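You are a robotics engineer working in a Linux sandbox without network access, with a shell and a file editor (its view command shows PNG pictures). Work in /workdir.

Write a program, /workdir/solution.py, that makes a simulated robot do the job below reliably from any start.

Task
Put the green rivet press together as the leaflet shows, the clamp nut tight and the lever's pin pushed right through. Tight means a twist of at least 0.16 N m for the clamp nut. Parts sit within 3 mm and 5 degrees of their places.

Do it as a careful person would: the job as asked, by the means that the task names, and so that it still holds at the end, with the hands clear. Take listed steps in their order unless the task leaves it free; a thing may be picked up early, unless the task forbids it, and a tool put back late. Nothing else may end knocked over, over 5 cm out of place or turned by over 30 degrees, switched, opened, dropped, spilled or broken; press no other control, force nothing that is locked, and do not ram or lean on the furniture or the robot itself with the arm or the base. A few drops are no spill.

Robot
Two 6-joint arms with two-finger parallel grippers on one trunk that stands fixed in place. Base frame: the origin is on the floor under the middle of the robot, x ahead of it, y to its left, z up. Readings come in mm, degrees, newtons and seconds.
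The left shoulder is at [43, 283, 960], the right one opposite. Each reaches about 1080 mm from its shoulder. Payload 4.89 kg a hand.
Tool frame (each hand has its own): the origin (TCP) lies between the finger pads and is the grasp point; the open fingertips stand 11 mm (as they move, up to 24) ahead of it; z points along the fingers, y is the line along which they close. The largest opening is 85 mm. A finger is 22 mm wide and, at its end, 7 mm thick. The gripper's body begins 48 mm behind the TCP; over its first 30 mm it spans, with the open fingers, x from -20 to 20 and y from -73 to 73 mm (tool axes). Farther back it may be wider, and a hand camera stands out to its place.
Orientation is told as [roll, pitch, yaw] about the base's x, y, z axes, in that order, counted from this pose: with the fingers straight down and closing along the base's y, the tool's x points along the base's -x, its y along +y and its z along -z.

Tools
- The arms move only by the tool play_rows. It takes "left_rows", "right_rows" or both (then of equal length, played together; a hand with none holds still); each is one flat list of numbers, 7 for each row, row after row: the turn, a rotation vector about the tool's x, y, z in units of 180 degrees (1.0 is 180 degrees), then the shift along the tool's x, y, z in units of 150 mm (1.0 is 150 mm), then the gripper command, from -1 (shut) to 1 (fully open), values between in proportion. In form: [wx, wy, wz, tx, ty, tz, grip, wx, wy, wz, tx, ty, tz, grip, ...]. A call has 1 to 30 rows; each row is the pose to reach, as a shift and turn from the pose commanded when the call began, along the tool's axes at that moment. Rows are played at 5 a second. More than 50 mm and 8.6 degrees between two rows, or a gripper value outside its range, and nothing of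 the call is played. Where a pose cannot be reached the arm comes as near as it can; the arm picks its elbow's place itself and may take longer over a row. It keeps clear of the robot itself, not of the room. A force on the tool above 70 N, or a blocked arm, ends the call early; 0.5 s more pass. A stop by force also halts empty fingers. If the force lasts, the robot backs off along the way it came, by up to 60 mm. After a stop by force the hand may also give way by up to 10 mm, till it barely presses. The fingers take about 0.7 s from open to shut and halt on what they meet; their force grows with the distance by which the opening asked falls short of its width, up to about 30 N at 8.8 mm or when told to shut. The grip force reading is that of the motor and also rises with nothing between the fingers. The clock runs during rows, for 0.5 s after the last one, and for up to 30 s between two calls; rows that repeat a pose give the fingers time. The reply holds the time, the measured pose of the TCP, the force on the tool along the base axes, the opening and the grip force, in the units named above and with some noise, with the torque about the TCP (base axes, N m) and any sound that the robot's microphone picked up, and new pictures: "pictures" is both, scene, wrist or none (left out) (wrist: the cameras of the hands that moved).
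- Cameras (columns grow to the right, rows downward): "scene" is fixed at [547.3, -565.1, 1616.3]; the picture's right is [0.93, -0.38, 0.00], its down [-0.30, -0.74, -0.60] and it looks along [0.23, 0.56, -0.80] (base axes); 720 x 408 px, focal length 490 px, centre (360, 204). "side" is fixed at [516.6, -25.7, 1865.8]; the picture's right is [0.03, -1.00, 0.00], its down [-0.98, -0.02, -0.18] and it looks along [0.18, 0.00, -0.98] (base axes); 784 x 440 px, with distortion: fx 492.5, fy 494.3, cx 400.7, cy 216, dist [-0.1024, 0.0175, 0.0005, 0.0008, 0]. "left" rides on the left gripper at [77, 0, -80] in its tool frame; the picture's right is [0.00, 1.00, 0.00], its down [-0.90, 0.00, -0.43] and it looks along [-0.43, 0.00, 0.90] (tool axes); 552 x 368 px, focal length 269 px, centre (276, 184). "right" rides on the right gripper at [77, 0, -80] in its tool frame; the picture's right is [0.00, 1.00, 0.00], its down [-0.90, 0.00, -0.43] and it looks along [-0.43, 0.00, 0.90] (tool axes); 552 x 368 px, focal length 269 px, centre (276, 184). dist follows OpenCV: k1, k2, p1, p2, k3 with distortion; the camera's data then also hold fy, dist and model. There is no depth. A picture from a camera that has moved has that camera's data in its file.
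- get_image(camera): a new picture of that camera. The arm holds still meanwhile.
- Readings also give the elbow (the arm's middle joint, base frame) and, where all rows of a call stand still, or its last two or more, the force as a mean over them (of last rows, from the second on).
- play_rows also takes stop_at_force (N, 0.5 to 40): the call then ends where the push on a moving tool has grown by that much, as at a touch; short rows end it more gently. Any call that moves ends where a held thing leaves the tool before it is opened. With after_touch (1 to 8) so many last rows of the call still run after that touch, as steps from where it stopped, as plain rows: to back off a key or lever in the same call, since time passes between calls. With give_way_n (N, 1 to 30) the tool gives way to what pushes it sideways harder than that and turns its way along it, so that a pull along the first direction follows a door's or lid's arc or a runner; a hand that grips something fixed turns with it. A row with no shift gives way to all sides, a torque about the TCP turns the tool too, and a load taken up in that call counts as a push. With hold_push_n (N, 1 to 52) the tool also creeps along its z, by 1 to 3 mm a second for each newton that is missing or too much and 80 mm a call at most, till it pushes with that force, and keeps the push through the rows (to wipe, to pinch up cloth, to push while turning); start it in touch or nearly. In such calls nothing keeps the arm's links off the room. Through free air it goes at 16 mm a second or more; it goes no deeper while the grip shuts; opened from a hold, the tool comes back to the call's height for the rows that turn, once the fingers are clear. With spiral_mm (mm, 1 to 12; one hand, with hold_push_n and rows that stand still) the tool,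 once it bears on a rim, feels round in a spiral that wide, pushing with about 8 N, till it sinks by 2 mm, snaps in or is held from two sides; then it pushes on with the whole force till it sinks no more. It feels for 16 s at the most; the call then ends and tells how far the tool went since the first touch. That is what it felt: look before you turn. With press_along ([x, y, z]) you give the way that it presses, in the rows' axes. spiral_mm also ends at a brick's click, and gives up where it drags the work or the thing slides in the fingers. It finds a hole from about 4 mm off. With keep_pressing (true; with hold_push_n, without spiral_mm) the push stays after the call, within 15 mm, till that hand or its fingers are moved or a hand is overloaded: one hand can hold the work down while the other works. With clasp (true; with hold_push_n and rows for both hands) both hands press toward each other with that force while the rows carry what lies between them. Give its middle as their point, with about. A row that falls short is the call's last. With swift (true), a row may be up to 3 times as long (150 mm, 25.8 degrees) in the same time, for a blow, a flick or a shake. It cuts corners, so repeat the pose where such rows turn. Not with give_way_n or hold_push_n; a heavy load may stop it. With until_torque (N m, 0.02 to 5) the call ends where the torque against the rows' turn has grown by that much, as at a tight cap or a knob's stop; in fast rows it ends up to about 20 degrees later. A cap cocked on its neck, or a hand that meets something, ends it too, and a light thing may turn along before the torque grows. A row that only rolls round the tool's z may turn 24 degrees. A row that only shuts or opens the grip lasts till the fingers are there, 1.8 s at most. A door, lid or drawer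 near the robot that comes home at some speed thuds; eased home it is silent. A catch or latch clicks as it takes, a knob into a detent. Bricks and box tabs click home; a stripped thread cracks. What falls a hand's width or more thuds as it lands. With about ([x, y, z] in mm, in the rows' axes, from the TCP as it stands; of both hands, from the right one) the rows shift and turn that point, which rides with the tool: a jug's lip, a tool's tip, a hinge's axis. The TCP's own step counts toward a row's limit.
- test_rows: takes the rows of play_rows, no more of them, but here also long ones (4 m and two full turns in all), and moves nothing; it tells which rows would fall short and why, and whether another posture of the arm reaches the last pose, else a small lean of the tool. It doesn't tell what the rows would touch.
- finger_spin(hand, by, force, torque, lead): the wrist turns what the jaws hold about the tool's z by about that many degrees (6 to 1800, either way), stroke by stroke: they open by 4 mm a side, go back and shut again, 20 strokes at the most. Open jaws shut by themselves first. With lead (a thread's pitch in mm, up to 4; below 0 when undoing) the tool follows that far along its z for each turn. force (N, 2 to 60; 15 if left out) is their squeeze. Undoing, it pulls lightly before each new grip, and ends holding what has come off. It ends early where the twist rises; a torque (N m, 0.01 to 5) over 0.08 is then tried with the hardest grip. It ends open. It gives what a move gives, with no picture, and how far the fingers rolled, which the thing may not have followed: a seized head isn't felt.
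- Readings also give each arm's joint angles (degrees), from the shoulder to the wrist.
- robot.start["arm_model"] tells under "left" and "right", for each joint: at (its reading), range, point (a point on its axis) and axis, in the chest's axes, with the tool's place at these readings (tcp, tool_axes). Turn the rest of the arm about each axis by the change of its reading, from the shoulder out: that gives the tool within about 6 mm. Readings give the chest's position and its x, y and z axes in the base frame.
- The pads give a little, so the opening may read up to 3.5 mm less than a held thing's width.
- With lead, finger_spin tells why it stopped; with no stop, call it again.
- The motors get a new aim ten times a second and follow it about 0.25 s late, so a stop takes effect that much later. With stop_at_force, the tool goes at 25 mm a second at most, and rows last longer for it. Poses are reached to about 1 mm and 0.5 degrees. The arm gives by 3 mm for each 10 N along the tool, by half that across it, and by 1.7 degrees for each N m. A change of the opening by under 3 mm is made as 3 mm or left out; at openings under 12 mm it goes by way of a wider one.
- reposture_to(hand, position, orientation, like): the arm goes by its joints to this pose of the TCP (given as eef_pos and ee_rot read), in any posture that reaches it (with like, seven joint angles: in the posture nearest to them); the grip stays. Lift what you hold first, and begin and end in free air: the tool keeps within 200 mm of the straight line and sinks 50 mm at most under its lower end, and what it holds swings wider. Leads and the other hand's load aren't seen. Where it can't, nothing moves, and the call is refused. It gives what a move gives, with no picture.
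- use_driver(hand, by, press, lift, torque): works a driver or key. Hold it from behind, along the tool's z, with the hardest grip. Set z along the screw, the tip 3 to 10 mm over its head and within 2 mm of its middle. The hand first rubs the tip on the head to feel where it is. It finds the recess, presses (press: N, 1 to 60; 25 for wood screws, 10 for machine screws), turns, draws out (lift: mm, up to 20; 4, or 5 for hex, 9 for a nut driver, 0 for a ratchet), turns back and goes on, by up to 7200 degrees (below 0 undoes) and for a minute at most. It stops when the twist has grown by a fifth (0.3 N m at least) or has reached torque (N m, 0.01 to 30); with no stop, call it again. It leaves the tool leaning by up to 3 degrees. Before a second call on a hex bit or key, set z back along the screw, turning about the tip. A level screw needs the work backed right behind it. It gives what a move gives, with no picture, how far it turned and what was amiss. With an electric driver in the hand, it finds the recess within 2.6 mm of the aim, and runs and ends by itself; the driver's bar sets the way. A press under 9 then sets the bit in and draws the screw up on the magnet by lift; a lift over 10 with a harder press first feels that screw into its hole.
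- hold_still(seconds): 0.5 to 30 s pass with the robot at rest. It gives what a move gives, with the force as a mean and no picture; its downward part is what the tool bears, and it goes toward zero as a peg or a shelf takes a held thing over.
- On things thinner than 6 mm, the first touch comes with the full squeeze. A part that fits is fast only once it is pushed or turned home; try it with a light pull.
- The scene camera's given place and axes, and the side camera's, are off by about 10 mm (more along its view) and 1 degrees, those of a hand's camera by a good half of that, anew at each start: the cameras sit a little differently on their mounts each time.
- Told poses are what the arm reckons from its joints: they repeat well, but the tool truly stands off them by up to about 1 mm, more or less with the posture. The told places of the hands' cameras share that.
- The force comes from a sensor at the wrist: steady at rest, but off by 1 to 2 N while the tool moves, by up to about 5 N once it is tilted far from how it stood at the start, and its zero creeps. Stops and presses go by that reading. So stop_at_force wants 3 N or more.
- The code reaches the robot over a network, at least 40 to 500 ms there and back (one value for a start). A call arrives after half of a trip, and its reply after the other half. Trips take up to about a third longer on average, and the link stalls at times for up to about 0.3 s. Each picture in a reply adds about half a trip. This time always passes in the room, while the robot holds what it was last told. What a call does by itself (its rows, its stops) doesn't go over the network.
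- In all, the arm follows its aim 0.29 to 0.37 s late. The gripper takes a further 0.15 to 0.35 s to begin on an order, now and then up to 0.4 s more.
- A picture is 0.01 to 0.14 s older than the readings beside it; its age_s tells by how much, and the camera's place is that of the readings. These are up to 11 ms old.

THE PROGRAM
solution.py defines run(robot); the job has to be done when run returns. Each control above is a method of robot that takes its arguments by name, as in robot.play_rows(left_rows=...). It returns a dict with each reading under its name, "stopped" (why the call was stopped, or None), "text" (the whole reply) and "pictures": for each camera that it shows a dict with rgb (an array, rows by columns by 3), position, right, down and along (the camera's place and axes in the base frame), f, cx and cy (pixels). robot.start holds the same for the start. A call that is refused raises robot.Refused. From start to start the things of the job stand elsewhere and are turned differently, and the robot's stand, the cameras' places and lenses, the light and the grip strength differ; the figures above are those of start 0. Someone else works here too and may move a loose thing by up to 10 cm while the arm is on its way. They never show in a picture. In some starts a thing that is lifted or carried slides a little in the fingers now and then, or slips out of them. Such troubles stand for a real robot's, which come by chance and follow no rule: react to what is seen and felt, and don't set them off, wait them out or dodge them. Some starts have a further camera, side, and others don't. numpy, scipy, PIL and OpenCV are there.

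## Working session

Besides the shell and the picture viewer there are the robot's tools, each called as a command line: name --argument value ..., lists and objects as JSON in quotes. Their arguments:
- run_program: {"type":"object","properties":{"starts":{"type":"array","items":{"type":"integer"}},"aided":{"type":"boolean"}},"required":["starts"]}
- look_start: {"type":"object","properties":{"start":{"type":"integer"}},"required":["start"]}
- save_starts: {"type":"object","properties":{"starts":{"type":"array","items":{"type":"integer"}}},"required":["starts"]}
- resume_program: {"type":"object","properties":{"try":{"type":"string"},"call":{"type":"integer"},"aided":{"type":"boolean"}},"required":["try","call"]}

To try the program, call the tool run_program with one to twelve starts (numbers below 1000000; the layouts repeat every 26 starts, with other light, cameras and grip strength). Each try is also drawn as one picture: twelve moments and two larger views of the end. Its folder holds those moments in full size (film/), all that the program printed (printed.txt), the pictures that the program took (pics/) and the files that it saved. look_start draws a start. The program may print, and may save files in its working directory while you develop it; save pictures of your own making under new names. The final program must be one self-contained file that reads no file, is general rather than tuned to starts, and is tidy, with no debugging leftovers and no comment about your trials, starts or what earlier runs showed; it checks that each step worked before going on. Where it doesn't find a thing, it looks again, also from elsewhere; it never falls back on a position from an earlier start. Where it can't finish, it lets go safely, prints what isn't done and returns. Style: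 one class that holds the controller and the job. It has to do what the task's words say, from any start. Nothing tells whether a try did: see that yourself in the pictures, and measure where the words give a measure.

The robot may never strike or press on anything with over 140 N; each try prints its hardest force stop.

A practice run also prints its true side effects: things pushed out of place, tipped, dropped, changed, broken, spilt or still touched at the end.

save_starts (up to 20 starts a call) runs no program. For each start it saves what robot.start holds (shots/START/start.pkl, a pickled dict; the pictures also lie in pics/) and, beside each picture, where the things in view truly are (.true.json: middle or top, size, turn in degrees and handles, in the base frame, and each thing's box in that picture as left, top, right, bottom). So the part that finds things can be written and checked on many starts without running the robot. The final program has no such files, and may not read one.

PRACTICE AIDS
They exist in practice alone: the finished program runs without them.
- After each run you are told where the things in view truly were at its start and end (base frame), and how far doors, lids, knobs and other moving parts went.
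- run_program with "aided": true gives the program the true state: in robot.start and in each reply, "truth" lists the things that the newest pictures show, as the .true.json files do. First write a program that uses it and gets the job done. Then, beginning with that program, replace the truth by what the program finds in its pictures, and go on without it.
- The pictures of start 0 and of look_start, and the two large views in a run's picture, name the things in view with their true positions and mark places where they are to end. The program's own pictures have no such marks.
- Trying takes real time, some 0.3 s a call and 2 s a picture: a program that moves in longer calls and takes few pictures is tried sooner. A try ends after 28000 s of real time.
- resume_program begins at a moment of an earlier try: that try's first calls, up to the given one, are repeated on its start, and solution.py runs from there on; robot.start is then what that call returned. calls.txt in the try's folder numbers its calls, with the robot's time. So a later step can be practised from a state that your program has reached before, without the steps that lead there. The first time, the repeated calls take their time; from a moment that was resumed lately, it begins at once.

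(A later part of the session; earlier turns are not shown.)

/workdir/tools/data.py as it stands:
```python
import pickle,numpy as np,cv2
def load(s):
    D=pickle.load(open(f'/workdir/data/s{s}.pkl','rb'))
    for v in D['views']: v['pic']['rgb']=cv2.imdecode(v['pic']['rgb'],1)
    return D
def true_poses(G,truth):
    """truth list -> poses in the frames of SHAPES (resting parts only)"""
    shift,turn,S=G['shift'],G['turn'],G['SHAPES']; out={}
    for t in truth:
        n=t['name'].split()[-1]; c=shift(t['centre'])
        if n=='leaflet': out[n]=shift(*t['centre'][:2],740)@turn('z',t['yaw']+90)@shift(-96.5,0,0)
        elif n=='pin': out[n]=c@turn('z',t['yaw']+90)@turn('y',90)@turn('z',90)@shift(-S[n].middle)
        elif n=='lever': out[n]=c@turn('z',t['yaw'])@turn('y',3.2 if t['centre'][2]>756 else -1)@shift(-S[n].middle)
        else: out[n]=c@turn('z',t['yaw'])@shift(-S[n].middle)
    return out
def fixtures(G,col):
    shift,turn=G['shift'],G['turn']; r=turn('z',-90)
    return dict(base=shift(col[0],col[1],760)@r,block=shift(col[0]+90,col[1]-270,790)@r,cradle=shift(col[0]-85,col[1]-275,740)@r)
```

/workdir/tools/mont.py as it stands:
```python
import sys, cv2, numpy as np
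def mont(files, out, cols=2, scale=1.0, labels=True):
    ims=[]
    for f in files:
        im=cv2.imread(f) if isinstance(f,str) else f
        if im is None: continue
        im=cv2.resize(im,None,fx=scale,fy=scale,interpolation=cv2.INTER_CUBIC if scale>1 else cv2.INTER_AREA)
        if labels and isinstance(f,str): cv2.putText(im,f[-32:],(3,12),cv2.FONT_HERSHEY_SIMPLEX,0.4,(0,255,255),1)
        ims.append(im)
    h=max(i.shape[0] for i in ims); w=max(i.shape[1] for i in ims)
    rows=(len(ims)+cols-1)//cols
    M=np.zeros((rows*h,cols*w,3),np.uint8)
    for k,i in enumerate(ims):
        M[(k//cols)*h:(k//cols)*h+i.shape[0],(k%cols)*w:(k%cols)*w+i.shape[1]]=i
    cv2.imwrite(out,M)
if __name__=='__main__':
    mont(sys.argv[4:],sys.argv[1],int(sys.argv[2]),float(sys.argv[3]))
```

View /tmp/m72.png

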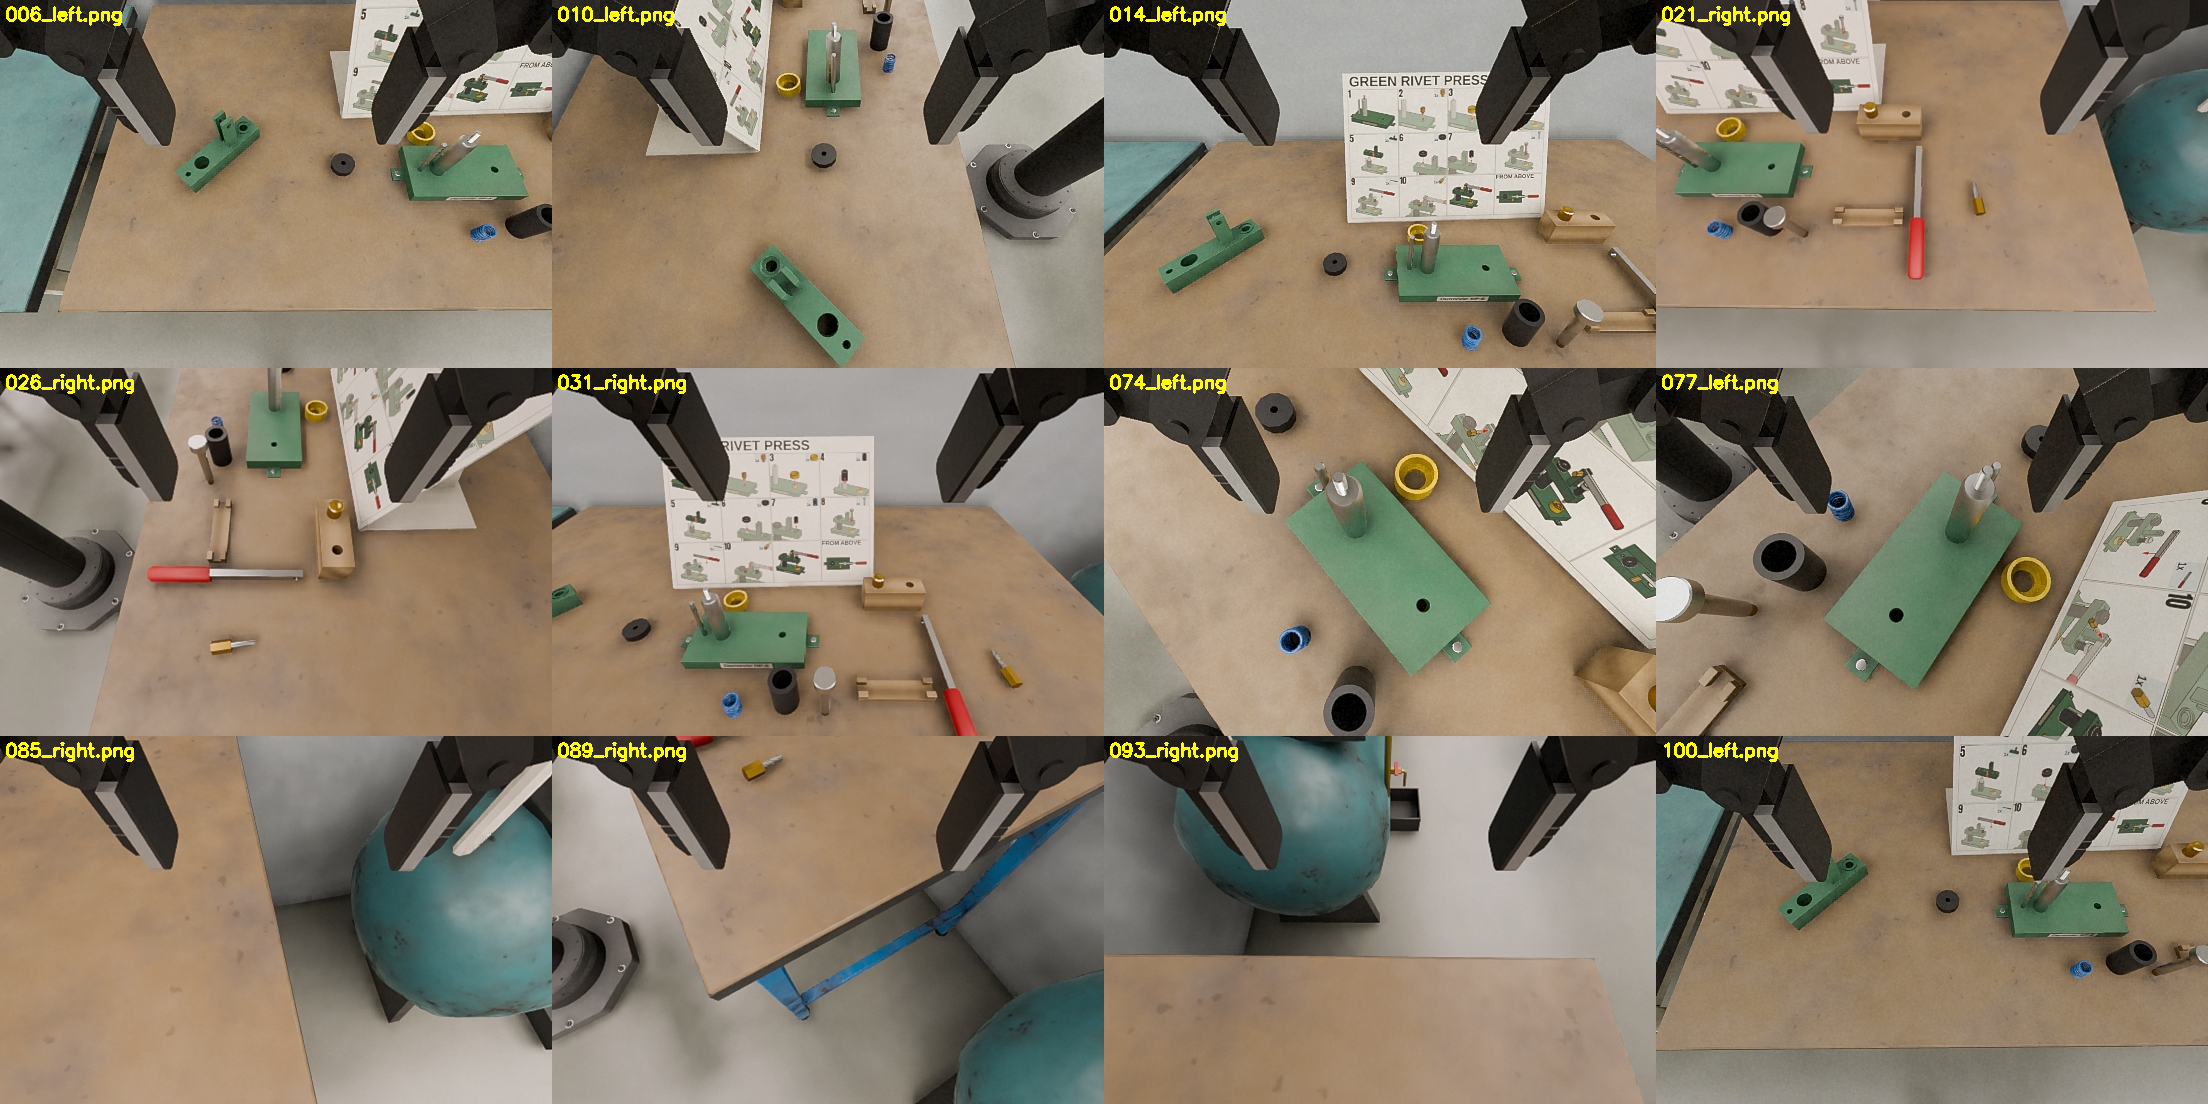

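View /tmp/m81.png

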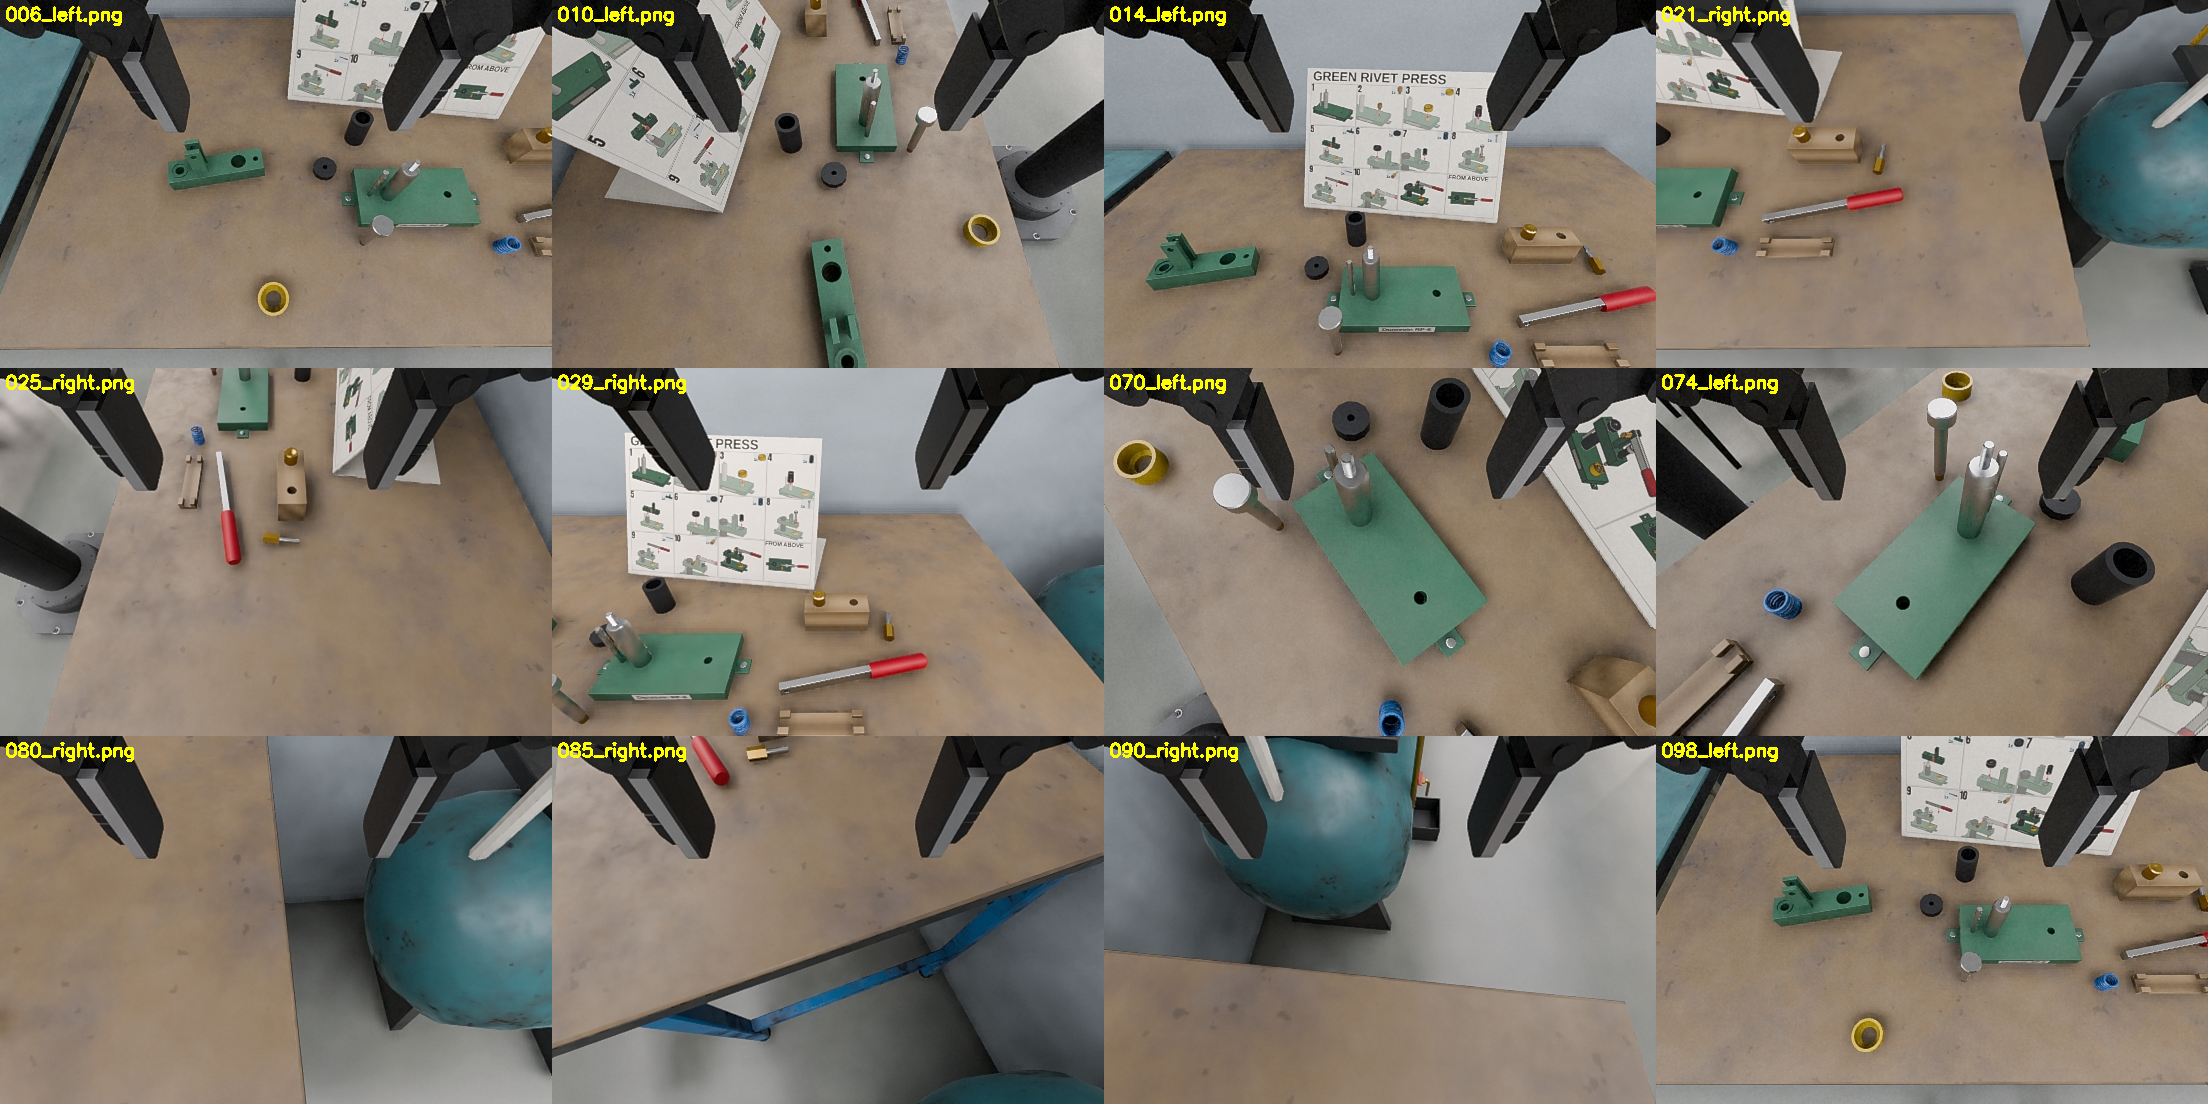

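```bash
cd /workdir; ls; cat src/4_vision.py
```

```text
data
final_v1.py.txt
old
pics
runs
shots
solution.py
solution_048.py
solution_051.py
src
start0
tmp
tools

    # ------------------------------------------------------------ seeing

    def look(self, hand):
        """Takes a picture with a hand's camera. A hand's first picture has to show mostly bench."""
        shot = self.robot.get_image(camera=hand)['pictures'][hand]
        rgb, told = shot['rgb'].astype(np.float32), camera_pose(shot)
        bench = self.bench_colour.setdefault(hand, np.median(rgb[90:230, 130:420], axis=(0, 1)))
        tools = {side: self.tool(side) for side in HANDS}
        tools[hand] = told @ invert(self.mount[hand])
        image = cv2.GaussianBlur(rgb * np.float32(130 / bench.mean()), (0, 0), 0.6)
        slopes = np.stack([cv2.Sobel(image, -1, *order) / 8 for order in ((1, 0), (0, 1))], axis=-1)
        return SimpleNamespace(hand=hand, told=told, offset=np.zeros(3), tools=tools,
                               gaps={side: round(self.gap(side)) for side in HANDS},
                               focal=shot['f'], centre=np.array([shot['cx'], shot['cy']]) - 0.5,
                               size=np.array(rgb.shape[1::-1]), colours=colour_maps(rgb, bench),
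                               image=image, slopes=slopes)

    def eye(self, view):
        return shift(view.offset) @ view.told @ self.mount_error[view.hand]

    def project(self, view, points):
        """The pixels of points, and which of them lie in the picture."""
        local = apply(invert(self.eye(view)), points)
        pixels = view.focal * local[..., :2] / np.maximum(local[..., 2:], 1) + view.centre
        return pixels, (local[..., 2] > 20) & (pixels > 3).all(-1) & (pixels < view.size - 4).all(-1)

    def blockers(self, view, names):
        """The hands and these things as groups of solids, each with its pose and a margin."""
        groups = [(hand_solids(view.gaps[side])[:-2 if side == view.hand else None], view.tools[side], 1.0)
                  for side in HANDS]
        return groups + [(SHAPES[name].solids, self.where[name], 6 if name == 'leaflet' else -1.2) for name in names]

    def in_sight(self, view, name, pose, points, own=True):
        eye = self.eye(view)[:3, 3]
        seen = self.project(view, points)[1]
        groups = self.blockers(view, set(self.where) - {name}) + own * [(SHAPES[name].solids, pose, -0.25)]
        for solids, frame, margin in groups:
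            back = invert(frame)
            seen[seen] = ~screened(solids, apply(back, points[seen]), apply(back, eye), margin)
        return seen

    def unexplained(self, view, name=None):
        """The pixels that show neither a hand nor a piece of a known thing that might be taken for this one."""
        alike = {name and SHAPES[name].solids[0].colour, 'paper', name != 'die' and 'wood'}
        pieces = [([solid for solid in SHAPES[other].solids if solid.colour in alike], pose, 0)
                  for other, pose in self.where.items() if other != name]
        free = np.ones(view.size[::-1], np.uint8)
        for solids, frame, _ in self.blockers(view, []) + pieces:
            for solid in solids:
                corners = apply(frame, np.vstack(solid.corners))
                if apply(invert(self.eye(view)), corners)[:, 2].min() > 5:
                    cv2.fillConvexPoly(free, cv2.convexHull(self.project(view, corners)[0].astype(np.int32)), 0)
        return cv2.erode(free, np.ones((4, 4), np.uint8))

    def visible_edges(self, view, name, pose):
        """Points on the edges of a thing that a picture should show distinctly, with pixels and normals."""
        points, directions, numbers = outline_of(SHAPES[name], apply(invert(pose), self.eye(view)[:3, 3]))
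        points, directions = apply(pose, points), directions @ pose[:3, :3].T
        wanted = 0.08 * np.minimum(np.bincount(numbers), EDGE_WORTH).sum()
        keep = self.in_sight(view, name, pose, points)
        points, numbers = points[keep], numbers[keep]
        pixels = self.project(view, points)[0]
        along = unit(self.project(view, points + 0.1 * directions[keep])[0] - pixels)
        normals = along[:, ::-1] * [1, -1]
        one, two = cKDTree(pixels).query_pairs(6, output_type='ndarray').T
        twins = ((numbers[one] != numbers[two]) & (abs((along[one] * along[two]).sum(1)) > 0.9)
                 & (abs(((pixels[one] - pixels[two]) * normals[one]).sum(1)) < 2.5))
        keep = ~np.isin(np.arange(len(points)), [one[twins], two[twins]])
        eye, points, normals, numbers = self.eye(view), points[keep], normals[keep], numbers[keep]
        local = apply(invert(eye), points)
        inward = -(normals * local[:, :2]).sum(1) / local[:, 2]
        pull = np.column_stack([normals, inward]) * view.focal / local[:, 2:] @ eye[:3, :3].T
        return SimpleNamespace(points=points, pixels=pixels[keep], normals=normals, pull=pull, wanted=wanted,
                               shares=np.minimum(1, EDGE_WORTH / np.bincount(numbers)[numbers]))

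    def match(self, view, name, pose, reach):
        """Pairs the visible edges of a thing at this pose with edges in the picture."""
        edges = self.visible_edges(view, name, pose)
        image, colour = view.image, SHAPES[name].solids[0].colour
        if reach > 3 and colour != 'wood':
            image = np.dstack([image, 100 * view.colours[COLOURS.index(colour)]])
        edges.misses, strengths = nearest_edges(image, edges.pixels, edges.normals, reach)
        edges.weights = ramp(strengths, 4, 20)
        return edges

    def scan(self, name, views, pose, directions):
        """Slides a thing over a plane and returns the few poses at which its edges meet the most contrast."""
        offsets = np.mgrid[-16:17, -16:17].reshape(2, -1).T @ directions * 0.6 * SHAPES[name].step
        scores = np.zeros(len(offsets))
        for view in views:
            edges = self.visible_edges(view, name, pose)
            pixels, inside = self.project(view, edges.points + offsets[:, None])
            columns, rows = np.moveaxis((pixels + 0.5) * inside[..., None], -1, 0).astype(int)
            across = (view.slopes[rows, columns] @ edges.normals[:, :, None])[..., 0]
            scores += (inside * ramp(length(across), 3, 16)) @ edges.shares
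        grid = scores.reshape(33, 33).astype(np.float32)
        peaks = np.flatnonzero(grid == cv2.dilate(grid, np.ones((3, 3))))
        return [shift(offsets[peak]) @ pose for peak in peaks[np.argsort(-scores[peaks])[:3]]]

    def refine(self, name, pose, views, slack, axes=np.eye(4), reaches=(6, 4, 2.5, 1.5, 1.5)):
        """Fits a thing's edges to pictures. Slack is how far it may shift along and turn about the axes."""
        frame = axes.copy()
        frame[:3, 3] = apply(pose, SHAPES[name].middle)
        inside, twist = invert(frame) @ pose, np.zeros(6)
        for reach in reaches:
            found = [self.match(view, name, pose, reach) for view in views]
            jacobian = np.vstack([leverage(edges, frame @ shift(twist[:3])) for edges in found])
            step, support = robust_step(jacobian, found, slack, twist, reach, PICTURE_WORTH)
            twist += step
            pose = frame @ nudge(twist) @ inside
        return SimpleNamespace(pose=pose, support=support)

    def likeness(self, name, poses, views, masks=None):
        """How well the colours on and around a thing agree with the pictures; with masks, for many poses."""
        form, chance = SHAPES[name], np.random.default_rng(0)
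        spots, labels = form.skin, form.colours
        if form.solids[0].colour == 'wood':
            spots = np.vstack([edge for edge in form.edges if edge[0, 2] > form.corners[:, 2].min()])
            spots[:, 3:] = 0, 0, 1
        chosen = chance.permutation(len(spots))[:140 if len(poses) > 200 else 400]
        halo = chance.permutation(form.halo[abs(form.halo[:, 3:] @ poses[0, 2, :3]) < 0.5, :3])[:24]
        turned = np.swapaxes(poses[:, :3, :3], 1, 2)
        points = np.vstack([spots[chosen, :3], halo]) @ turned + poses[:, None, :3, 3]
        normals, own = spots[chosen, 3:] @ turned, len(chosen)
        labels = np.append(labels[chosen], [form.colours[0]] * len(halo))
        mirrors = labels[:own] == np.where(normals[..., 2] < 0.5, COLOURS.index('steel'), -1)
        mirrors |= labels[:own] == np.where(normals[..., 2] > 0.9, COLOURS.index('brass'), -1)
        agreed, asked = np.zeros((2, *points.shape[:2]))
        for number, view in enumerate(views):
            pixels, inside = self.project(view, points)
            columns, rows = np.moveaxis((pixels + 0.5) * inside[..., None], -1, 0).astype(int)
            sight = unit(self.eye(view)[:3, 3] - form.middle @ turned - poses[:, :3, 3])
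            weight = 1.0 * inside * (masks[number][rows, columns] if masks else
                                     self.in_sight(view, name, poses[0], points[0], own=False))
            weight[:, :own] *= np.maximum((normals @ sight[..., None])[..., 0], 0) * ~mirrors
            agreed += weight * view.colours[labels, rows, columns]
            asked += weight
        on = agreed[:, :own].sum(1) / (asked[:, :own].sum(1) + 0.04 * (~mirrors).sum(1) + 0.1)
        return on * (1 - (agreed[:, own:].sum(1) + 1) / (asked[:, own:].sum(1) + 2))

    def coverage(self, views, masks, colour, points):
        """How much of a colour the pictures show around each point."""
        agreed, asked = np.zeros((2, len(points)))
        for view, mask in zip(views, masks):
            pixels, inside = self.project(view, points)
            columns, rows = ((pixels + 0.5) * inside[:, None]).astype(int).T
            amount = cv2.blur(view.colours[COLOURS.index(colour)].astype(np.float32) * mask, (9, 9))
            agreed += inside * mask[rows, columns] * amount[rows, columns]
            asked += inside * mask[rows, columns]
        return agreed / (asked + 0.3)

    def outline_bench(self, views, height):
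        grid = np.moveaxis(np.mgrid[350:1500:10, -1000:1000:10, height:height + 1], 0, -1)
        share = self.coverage(views, [self.unexplained(view) for view in views], 'bench', grid.reshape(-1, 3))
        area = cv2.morphologyEx((share > 0.6).astype(np.uint8).reshape(grid.shape[:2]), cv2.MORPH_OPEN, np.ones((5, 5)))
        _, pieces, sizes, _ = cv2.connectedComponentsWithStats(area)
        top = grid[pieces == 1 + sizes[1:, cv2.CC_STAT_AREA].argmax()][:, 0, :2]
        self.bench = prism('bench', cv2.boxPoints(cv2.minAreaRect(top.astype(np.float32))), 0, height)

    def footing(self, name, poses, floor):
        """The share of a lying thing that would, at each pose, be over the bench and clear of all else."""
        skin = np.random.default_rng(0).permutation(SHAPES[name].skin[:, :3])[:12]
        points = (skin @ np.swapaxes(poses[:, :3, :3], 1, 2) + poses[:, None, :3, 3]).reshape(-1, 3)
        points[:, 2] = floor + 4
        clear = distance([self.bench], points * [1, 1, 0.5]) < 0
        for other, pose in self.where.items():
            clear &= distance(SHAPES[other].solids, apply(invert(pose), points)) > 0
        return clear.reshape(len(poses), -1).mean(1)

    def search(self, name, views, resting, floor, yaws=range(0, 360, 15)):
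        """The likeliest poses of a thing that rests in this attitude at this height, by colour."""
        form, masks = SHAPES[name], [self.unexplained(view, name) for view in views]
        landmark = apply(resting, np.vstack(form.solids[0].corners).mean(0))
        drop = floor - apply(resting, form.corners)[:, 2].min()
        resting = shift(*-landmark[:2], drop) @ resting
        cell, (low, high) = 2 * form.step, np.percentile(self.bench.outline, [0, 100], axis=0)
        spots = np.mgrid[low[0]:high[0]:cell, low[1]:high[1]:cell, 1:2].reshape(3, -1).T
        away = np.min([length((spots - shoulder)[:, :2]) for shoulder in self.shoulder.values()], axis=0)
        spots = spots[(distance([self.bench], spots) < 0) & (away < 1000 + form.span)]
        spots[:, 2] = landmark[2] + drop
        yaws = [0] if name in ROUND and abs(resting[2, 2]) > 0.99 else yaws
        spots = spots[np.argsort(-self.coverage(views, masks, form.solids[0].colour, spots))[:6000 // len(yaws)]]
        places = np.array([(x, y, yaw) for x, y, _ in spots for yaw in yaws])

        def judge(tried):
            poses = flat_poses(tried) @ resting
            footing = self.footing(name, poses, floor) if abs(resting[2, 2]) < 0.9 else 1
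            return self.likeness(name, poses, views, masks) * footing ** 2

        scores, best, chance = judge(places), [], np.random.default_rng(0)
        for _ in range(6):
            place = places[scores.argmax()]
            scores[(length(places[:, :2] - place[:2]) < 25) & (abs(wrap(places[:, 2] - place[2])) < 50)] = -1
            for size in (1, 0.5, 0.25):
                tries = place + size * chance.normal(size=(100, 3)) * [cell, cell, 8 * (len(yaws) > 1)]
                tries[0] = place
                worth = judge(tries)
                place = tries[worth.argmax()]
            best.append((worth.max(), flat_poses(place[None])[0] @ resting))
        return [pose for _, pose in sorted(best, key=lambda found: -found[0])[:4]]

    def showing(self, views, point):
        """The three nearest pictures that show a point."""
        views = sorted(views, key=lambda view: length(view.told[:3, 3] - point))
        return [view for view in views if self.project(view, point[None])[1][0]][:3]

    def fits(self, name, views, guesses, slack, axes=None):
        """Fits each guessed pose to the pictures; the fit that they bear out best comes first."""
        fits = []
        for guess in guesses:
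            near = self.showing(views, apply(guess, SHAPES[name].middle))
            fit = self.refine(name, guess, near if near and name != 'leaflet' else views, slack,
                              turn('z', bearing(guess[:3, 0])) if axes is None else axes)
            fit.colour = self.likeness(name, fit.pose[None], views)[0]
            fit.worth = (0.1 + fit.colour) * fit.support ** 2
            fits.append(fit)
        return sorted(fits, key=lambda fit: -fit.worth)

    def polish(self, name, views, guesses, propped=False):
        """Fits a resting thing from the guessed poses, then from likely ones around the best of them."""
        slack = (15, 15, 0.5, 25, 0.7, 15) if name == 'lever' else (15, 15, 0.3, 0.2, 0.2, 15)
        slack = np.maximum(slack, 7 * propped)
        likely = []
        for fit in self.fits(name, views, guesses, slack)[:3]:
            near = self.showing(views, apply(fit.pose, SHAPES[name].middle))
            likely += [fit.pose] + self.scan(name, near, fit.pose, np.eye(3)[:2])
        if name == 'lever':
            rolled = [likely[0] @ turn('x', roll) for roll in np.arange(22.5, 180, 22.5)]
            near = self.showing(views, apply(likely[0], SHAPES[name].middle))
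            likely += [self.scan(name, near, pose, np.eye(3)[:2])[0] for pose in rolled]
        fits = self.fits(name, views, likely, slack) + self.fits(name, views, guesses[:2], slack / 100)
        fit = max(fits, key=lambda fit: fit.worth)
        if name == 'lever' and fit.pose[2, 2] < 0:
            fit.pose = fit.pose @ turn('x', 180)
        return fit

    def find_fixture(self, name, views):
        """The pose of the leaflet, the die's block or the lever's cradle that the pictures bear out best."""
        floor, yaw = self.bench.high, bearing(self.where['base'][:3, 0])
        if name == 'block':
            guesses = [shift(apply(self.where['die'], (0, 0, 14))) @ turn('z', angle) for angle in range(0, 360, 30)]
        elif name == 'cradle':
            guesses = [pose @ shift(along, 0, 0) for pose in self.search(name, views, np.eye(4), floor, [yaw])
                       for along in (-24, -12, 0, 12, 24)]
            guesses.append(shift(*apply(self.where['lever'], (68, 0, 0))[:2], floor) @ turn('z', yaw))
        else:
            guesses = self.search(name, views, np.eye(4), floor, range(-45, 46, 15))
        return self.polish(name, views, guesses)

    def find(self, name, views, fallen=False):
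        """The pose of a resting part that the pictures bear out best."""
        fits, thickest = [], np.vstack(SHAPES[name].solids[0].corners).mean(0)
        rests = RESTS[name] + fallen * FALLS[name]
        for resting, height in rests + fallen * [(resting, PLATE) for resting, _ in rests]:
            fits.append(self.polish(name, views, self.search(name, views, resting, self.bench.high + height)))
            if name not in ROUND or abs(resting[2, 2]) < 0.9:
                pose = fits[-1].pose
                fits.append(self.polish(name, views, [about(apply(pose, thickest), turn('z', 180)) @ pose]))
        fit = max(fits, key=lambda fit: fit.worth)
        near = self.showing(views, apply(fit.pose, SHAPES[name].middle))
        if name in self.handled and fit.support < 0.7 and len(near) > 1:
            rival = self.polish(name, views, [shift(0, 0, height) @ fit.pose for height in (0, 5, 10)], propped=True)
            fit = rival if rival.worth > 1.3 * fit.worth else fit
        return fit

    def calibrate(self, views, base, twists):
        """Fits the base's pose together with the twists by which the cameras sit off their told places."""
        twists, offsets = np.array(twists, float), np.zeros((len(views), 3))
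        for reach, give in ((14, 6), (10, 6), (7, 4), (4, 2), (2.5, 0.5), (1.5, 0.4), (1.5, 0.4)):
            self.mount_error = {hand: nudge(twist) for hand, twist in zip(HANDS, twists)}
            blocks, found = [], []
            for number, view in enumerate(views):
                view.offset = offsets[number]
                edges = self.match(view, 'base', base, reach)
                block = np.zeros((len(edges.misses), 18 + offsets.size))
                first = 6 + 6 * HANDS.index(view.hand)
                block[:, :6] = leverage(edges, base)
                block[:, first:first + 6] = -leverage(edges, self.eye(view))
                block[:, 18 + 3 * number:21 + 3 * number] = -edges.pull
                blocks.append(block)
                found.append(edges)
            slack = [50, 50, 50, 0.01, 0.01, 20] + [6, 6, 8, 0.6, 0.6, 0.6] * 2 + [give] * offsets.size
            strain = np.concatenate([np.zeros(6), twists.ravel(), offsets.ravel()])
            step, support = robust_step(np.vstack(blocks), found, slack, strain, reach)
            base = base @ nudge(step[:6] * [1, 1, 1, 0, 0, 1])
            twists += step[6:18].reshape(2, 6)
            offsets += step[18:].reshape(-1, 3)
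        return SimpleNamespace(base=base, twists=twists, support=support)

    def viewpoint(self, hand, target, veer, lean):
        """A free pose within reach from which a hand's camera looks at a point from well above, or None."""
        heading, cloud = bearing(target - self.shoulder[hand]), self.obstacles(hand)
        for tilt, far in product((0, 10, 20, 30, 40), range(230, 400, 20)):
            pose = (shift(target) @ turn('z', heading) @ turn('y', -tilt) @ attitude(veer, lean)
                    @ shift(-apply(self.mount[hand], (0, 0, far))))
            posture = self.posture(hand, pose)
            if (pose[2, 3] > self.bench.high + 160 and posture.stretch < 795 and abs(posture.roll) < 168
                    and self.clearance(hand, pose, WIDE, cloud) >= 25):
                return pose
        return None

    def look_at(self, target, veer=0, lean=0, hands=HANDS):
        """A close picture of a point, as a list that is empty if no free hand can take it."""
        for hand in sorted(hands, key=lambda side: length(target - self.shoulder[side])):
            if hand not in self.held:
                self.park(self.other(hand))
                pose = self.viewpoint(hand, target, veer, lean)
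                if pose is not None:
                    self.opening[hand] = WIDE
                    self.travel(hand, pose)
                    return [self.look(hand)]
        return []

    def look_across(self, hand, name):
        """Brings a hand's camera to where it best tells how the other hand's load stands before its place."""
        carrier = self.other(hand)
        pose, view = self.where[name], self.look(carrier)
        self.opening[hand] = self.opening[hand] if hand in self.held else 30
        gap = round(self.gap(hand)) if hand in self.held else 30
        wrist = np.column_stack([self.posture(carrier, self.aim[carrier]).joints, [60] * 3])
        cloud = np.vstack([self.obstacles(hand), wrist])
        cloud = np.vstack([cloud, cloud - np.append(self.places(name)[1], 0)])

        def knowledge(picture):
            rows = leverage(self.visible_edges(picture, name, pose), pose)
            return rows.T @ rows / max(1, len(rows) / PICTURE_WORTH)

        known, options = knowledge(view) + np.eye(6) / 25, []
        for yaw, lean, far in product(range(-90, 91, 15), (20, 40, 55), (140, 180, 230, 290, 360)):
            tool = shift(pose[:3, 3]) @ attitude(yaw, lean) @ shift(-apply(self.mount[hand], (0, -0.2 * far, far)))
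            posture = self.posture(hand, tool)
            if (posture.stretch < 795 and abs(posture.roll) < 165
                    and self.clearance(hand, tool, gap, cloud, self.held.get(hand)) >= 20):
                picture = SimpleNamespace(**{**vars(view), 'hand': hand, 'told': tool @ self.mount[hand],
                                             'tools': {**view.tools, hand: tool}, 'gaps': {**view.gaps, hand: gap}})
                side_on = abs(unit((picture.told - pose)[:3, 3]) @ self.aim[carrier][:3, 1])
                options.append(((2 - side_on) * np.trace(np.linalg.inv(known + knowledge(picture))[:3, :3]), tool))
        for _, tool in sorted(options, key=lambda option: option[0])[:7:2]:
            with suppress(RuntimeError):
                self.travel(hand, tool)
                return
            self.park(hand)

    def overview(self, aside=0):
        """Pictures of the whole bench from above."""
        views = []
        for hand in self.free_hands():
            side = np.sign(self.shoulder[hand][1])
            self.park(self.other(hand))
            self.opening[hand] = WIDE
            for x, y, z, yaw, lean in ((690, 330, 1090, 0, 0), (850, 370, 1050, -90, 0), (660, 130, 1110, 0, 28)):
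                self.travel(hand, shift(x, side * (y + aside) + 50, z) @ attitude(side * yaw, lean))
                views.append(self.look(hand))
        return views

    def locate(self, name, views):
        """Finds a resting part for sure. Pictures that it takes to that end are added to the views."""
        for number, veer in enumerate((0, 75, -75, None, 0, 140, -140, 40)):
            if views:
                fit = self.find(name, views, fallen=name in self.handled or number > 1)
                middle = apply(fit.pose, SHAPES[name].middle)
                close = [view for view in self.showing(views, middle) if length(view.told[:3, 3] - middle) < 300]
                clear = fit.support > 0.55 or (number > 1 and fit.worth > (0.11 if number < 5 else FAINTEST))
                if clear and fit.colour > 0.15 and len(close) > (name in self.handled):
                    self.where[name] = fit.pose
                    return
            views += self.look_at(middle, veer) if views and veer is not None else self.overview(-90)
        raise RuntimeError(f'the {name} is not to be seen')

    def lose(self, name):
        """Notes that a part is no longer where it was thought to be."""
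        self.last_seen[name] = np.append(apply(self.where.pop(name), SHAPES[name].middle)[:2], self.bench.high)

    def find_base(self):
        """Finds the bench, the leaflet, the base and how the cameras sit."""
        self.views, around = self.overview(), []
        self.outline_bench(self.views, 740)
        guesses = [self.search('base', self.views, np.eye(4), height)[0] for height in range(700, 781, 20)]
        self.where['base'] = guesses[2]
        self.where['leaflet'] = self.find_fixture('leaflet', self.views).pose
        middle = apply(guesses[2], (45, 0, 10))
        for hand, (veer, lean) in product(HANDS[::-1], ((-150, 0), (-75, -5), (0, 25), (75, -15), (150, 0))):
            around += self.look_at(middle, veer, lean, [hand])
        flip = about(SHAPES['base'].middle, turn('z', 180))
        fits = [self.calibrate(around, pose, np.zeros((2, 6))) for guess in guesses for pose in (guess, guess @ flip)]
        fit = max(fits, key=lambda fit: fit.support)
        fit = self.calibrate(around, fit.base, fit.twists)
        if fit.support < 0.7:
            raise RuntimeError('the base is not to be seen')
        self.where['base'] = fit.base
        self.outline_bench(self.views, fit.base[2, 3] - PLATE)
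        self.views += around[2::5]
        del self.where['leaflet']
        self.where['leaflet'] = self.find_fixture('leaflet', self.views).pose

    def find_parts(self):
        for name in PLAINEST_FIRST:
            if name not in self.where:
                self.locate(name, self.views)
        for name in ('block', 'cradle'):
            fit = self.find_fixture(name, self.views)
            if fit.support < 0.5:
                fit = self.find_fixture(name, self.views + self.look_at(apply(fit.pose, SHAPES[name].middle), 60))
            if fit.support > 0.42:
                self.where[name] = fit.pose
        self.views.clear()
```

```bash
cd /workdir; cat tools/off.py; ls runs/051_start72/pics | head -50; cat runs/051_start72/printed.txt | head -30
```

```text
"""offline harness"""
import sys,time,pickle,glob; sys.path.insert(0,'/workdir/tools')
from data import *
from mont import mont
exec(''.join(open(f).read() for f in sorted(glob.glob('/workdir/src/[1-5]_*.py'))))
np.set_printoptions(precision=1, suppress=True, linewidth=200)
class Off(RivetPress):
    def __init__(self):
        self.bench_colour={}; self.where={}; self.mount_error={h:np.eye(4) for h in HANDS}; self.robot=self; self.held={}; self.done=[]; self.handled=set(); self.mishaps=dict.fromkeys(SEATS,0); self.last_seen={}
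        a=np.radians(25.5); M=shift(77.6,0,-80.1); M[:3,:3]=[[0,-np.cos(a),-np.sin(a)],[1,0,0],[0,-np.sin(a),np.cos(a)]]
        self.mount={h:M for h in HANDS}; self.shoulder={'left':np.array([60,420,960.]),'right':np.array([60,-420,960.])}
        self.parking={h:self.shoulder[h]+[460,0,100] for h in HANDS}
        self.aim={h:shift(self.shoulder[h]+[460,0,100])@attitude(0) for h in HANDS}; self.cur={'gap':85}; self.opening=dict.fromkeys(HANDS,85)
    def get_image(self,camera): return {'pictures':{camera:self.cur['pic']}}
    def tool(self,h): return self.cur['tools'][h] if 'tools' in self.cur else shift(0,0,3000)
    def gap(self,h): return self.cur['gaps'][h] if 'gaps' in self.cur else self.cur['gap']
    def view(self,v):
        self.cur=v; w=self.look(v['h']); w.rgb=v['pic']['rgb']; w.truth=v.get('truth'); w.tag=v.get('tag'); return w
    def saved(self,run,n,state=True):
        f=f'/workdir/runs/{run}/view{n:04d}.pkl'; v=pickle.load(open(f,'rb')); v['h']=v['hand']; v['pic']['rgb']=cv2.imdecode(v['pic']['rgb'],1)
        if state:
            for k in 'where mount mount_error bench bench_colour done'.split(): setattr(self,k,v[k])
            self.held={h:SimpleNamespace(**l) for h,l in v['held'].items()}; self.aim=dict(v['tools'])
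        return self.view(v)
G=globals()
def numbers(run): return sorted(int(f[-8:-4]) for f in glob.glob(f'/workdir/runs/{run}/view*.pkl'))
def draw(b,view,things,sc=2,crop=None,flip=True):
    im=cv2.resize(view.rgb[...,::-1],None,fx=sc,fy=sc,interpolation=cv2.INTER_CUBIC); im=(255*(im/255.)**.8).astype(np.uint8); allp=[]
    for n,T in things.items():
        P=apply(T,outline_of(SHAPES[n],apply(invert(T),b.eye(view)[:3,3]))[0]); uv=b.project(view,P)[0]; allp.append(uv)
        for q in (uv[b.in_sight(view,n,T,P)]+.5)*sc-.5: cv2.circle(im,tuple(np.round(q*8).astype(int)),7,(255,0,255),-1,cv2.LINE_AA,3)
    if crop:
        c=(np.vstack(allp).mean(0)*sc).astype(int); im=cv2.getRectSubPix(im,(crop,crop),tuple(map(float,c)))
    return np.ascontiguousarray(im[::-1,::-1] if flip else im)
000_left.json
000_left.png
000_right.json
000_right.png
000_scene.json
000_scene.png
000_side.json
000_side.png
006_left.json
006_left.png
010_left.json
010_left.png
014_left.json
014_left.png
021_right.json
021_right.png
026_right.json
026_right.png
031_right.json
031_right.png
035_right.json
035_right.png
039_right.json
039_right.png
043_right.json
043_right.png
047_right.json
047_right.png
052_right.json
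052_right.png
062_left.json
062_left.png
066_left.json
066_left.png
070_left.json
070_left.png
074_left.json
074_left.png
077_left.json
077_left.png
085_right.json
085_right.png
089_right.json
089_right.png
093_right.json
093_right.png
100_left.json
100_left.png
104_left.json
104_left.png
finding the parts: the head is not to be seen
finding the parts: the head is not to be seen
finding the parts: the head is not to be seen
finding the parts: the head is not to be seen
finding the parts: the head is not to be seen
finding the parts: the nut is not to be seen
finding the parts: the nut is not to be seen
finding the parts: the nut is not to be seen
finding the parts: the nut is not to be seen
```

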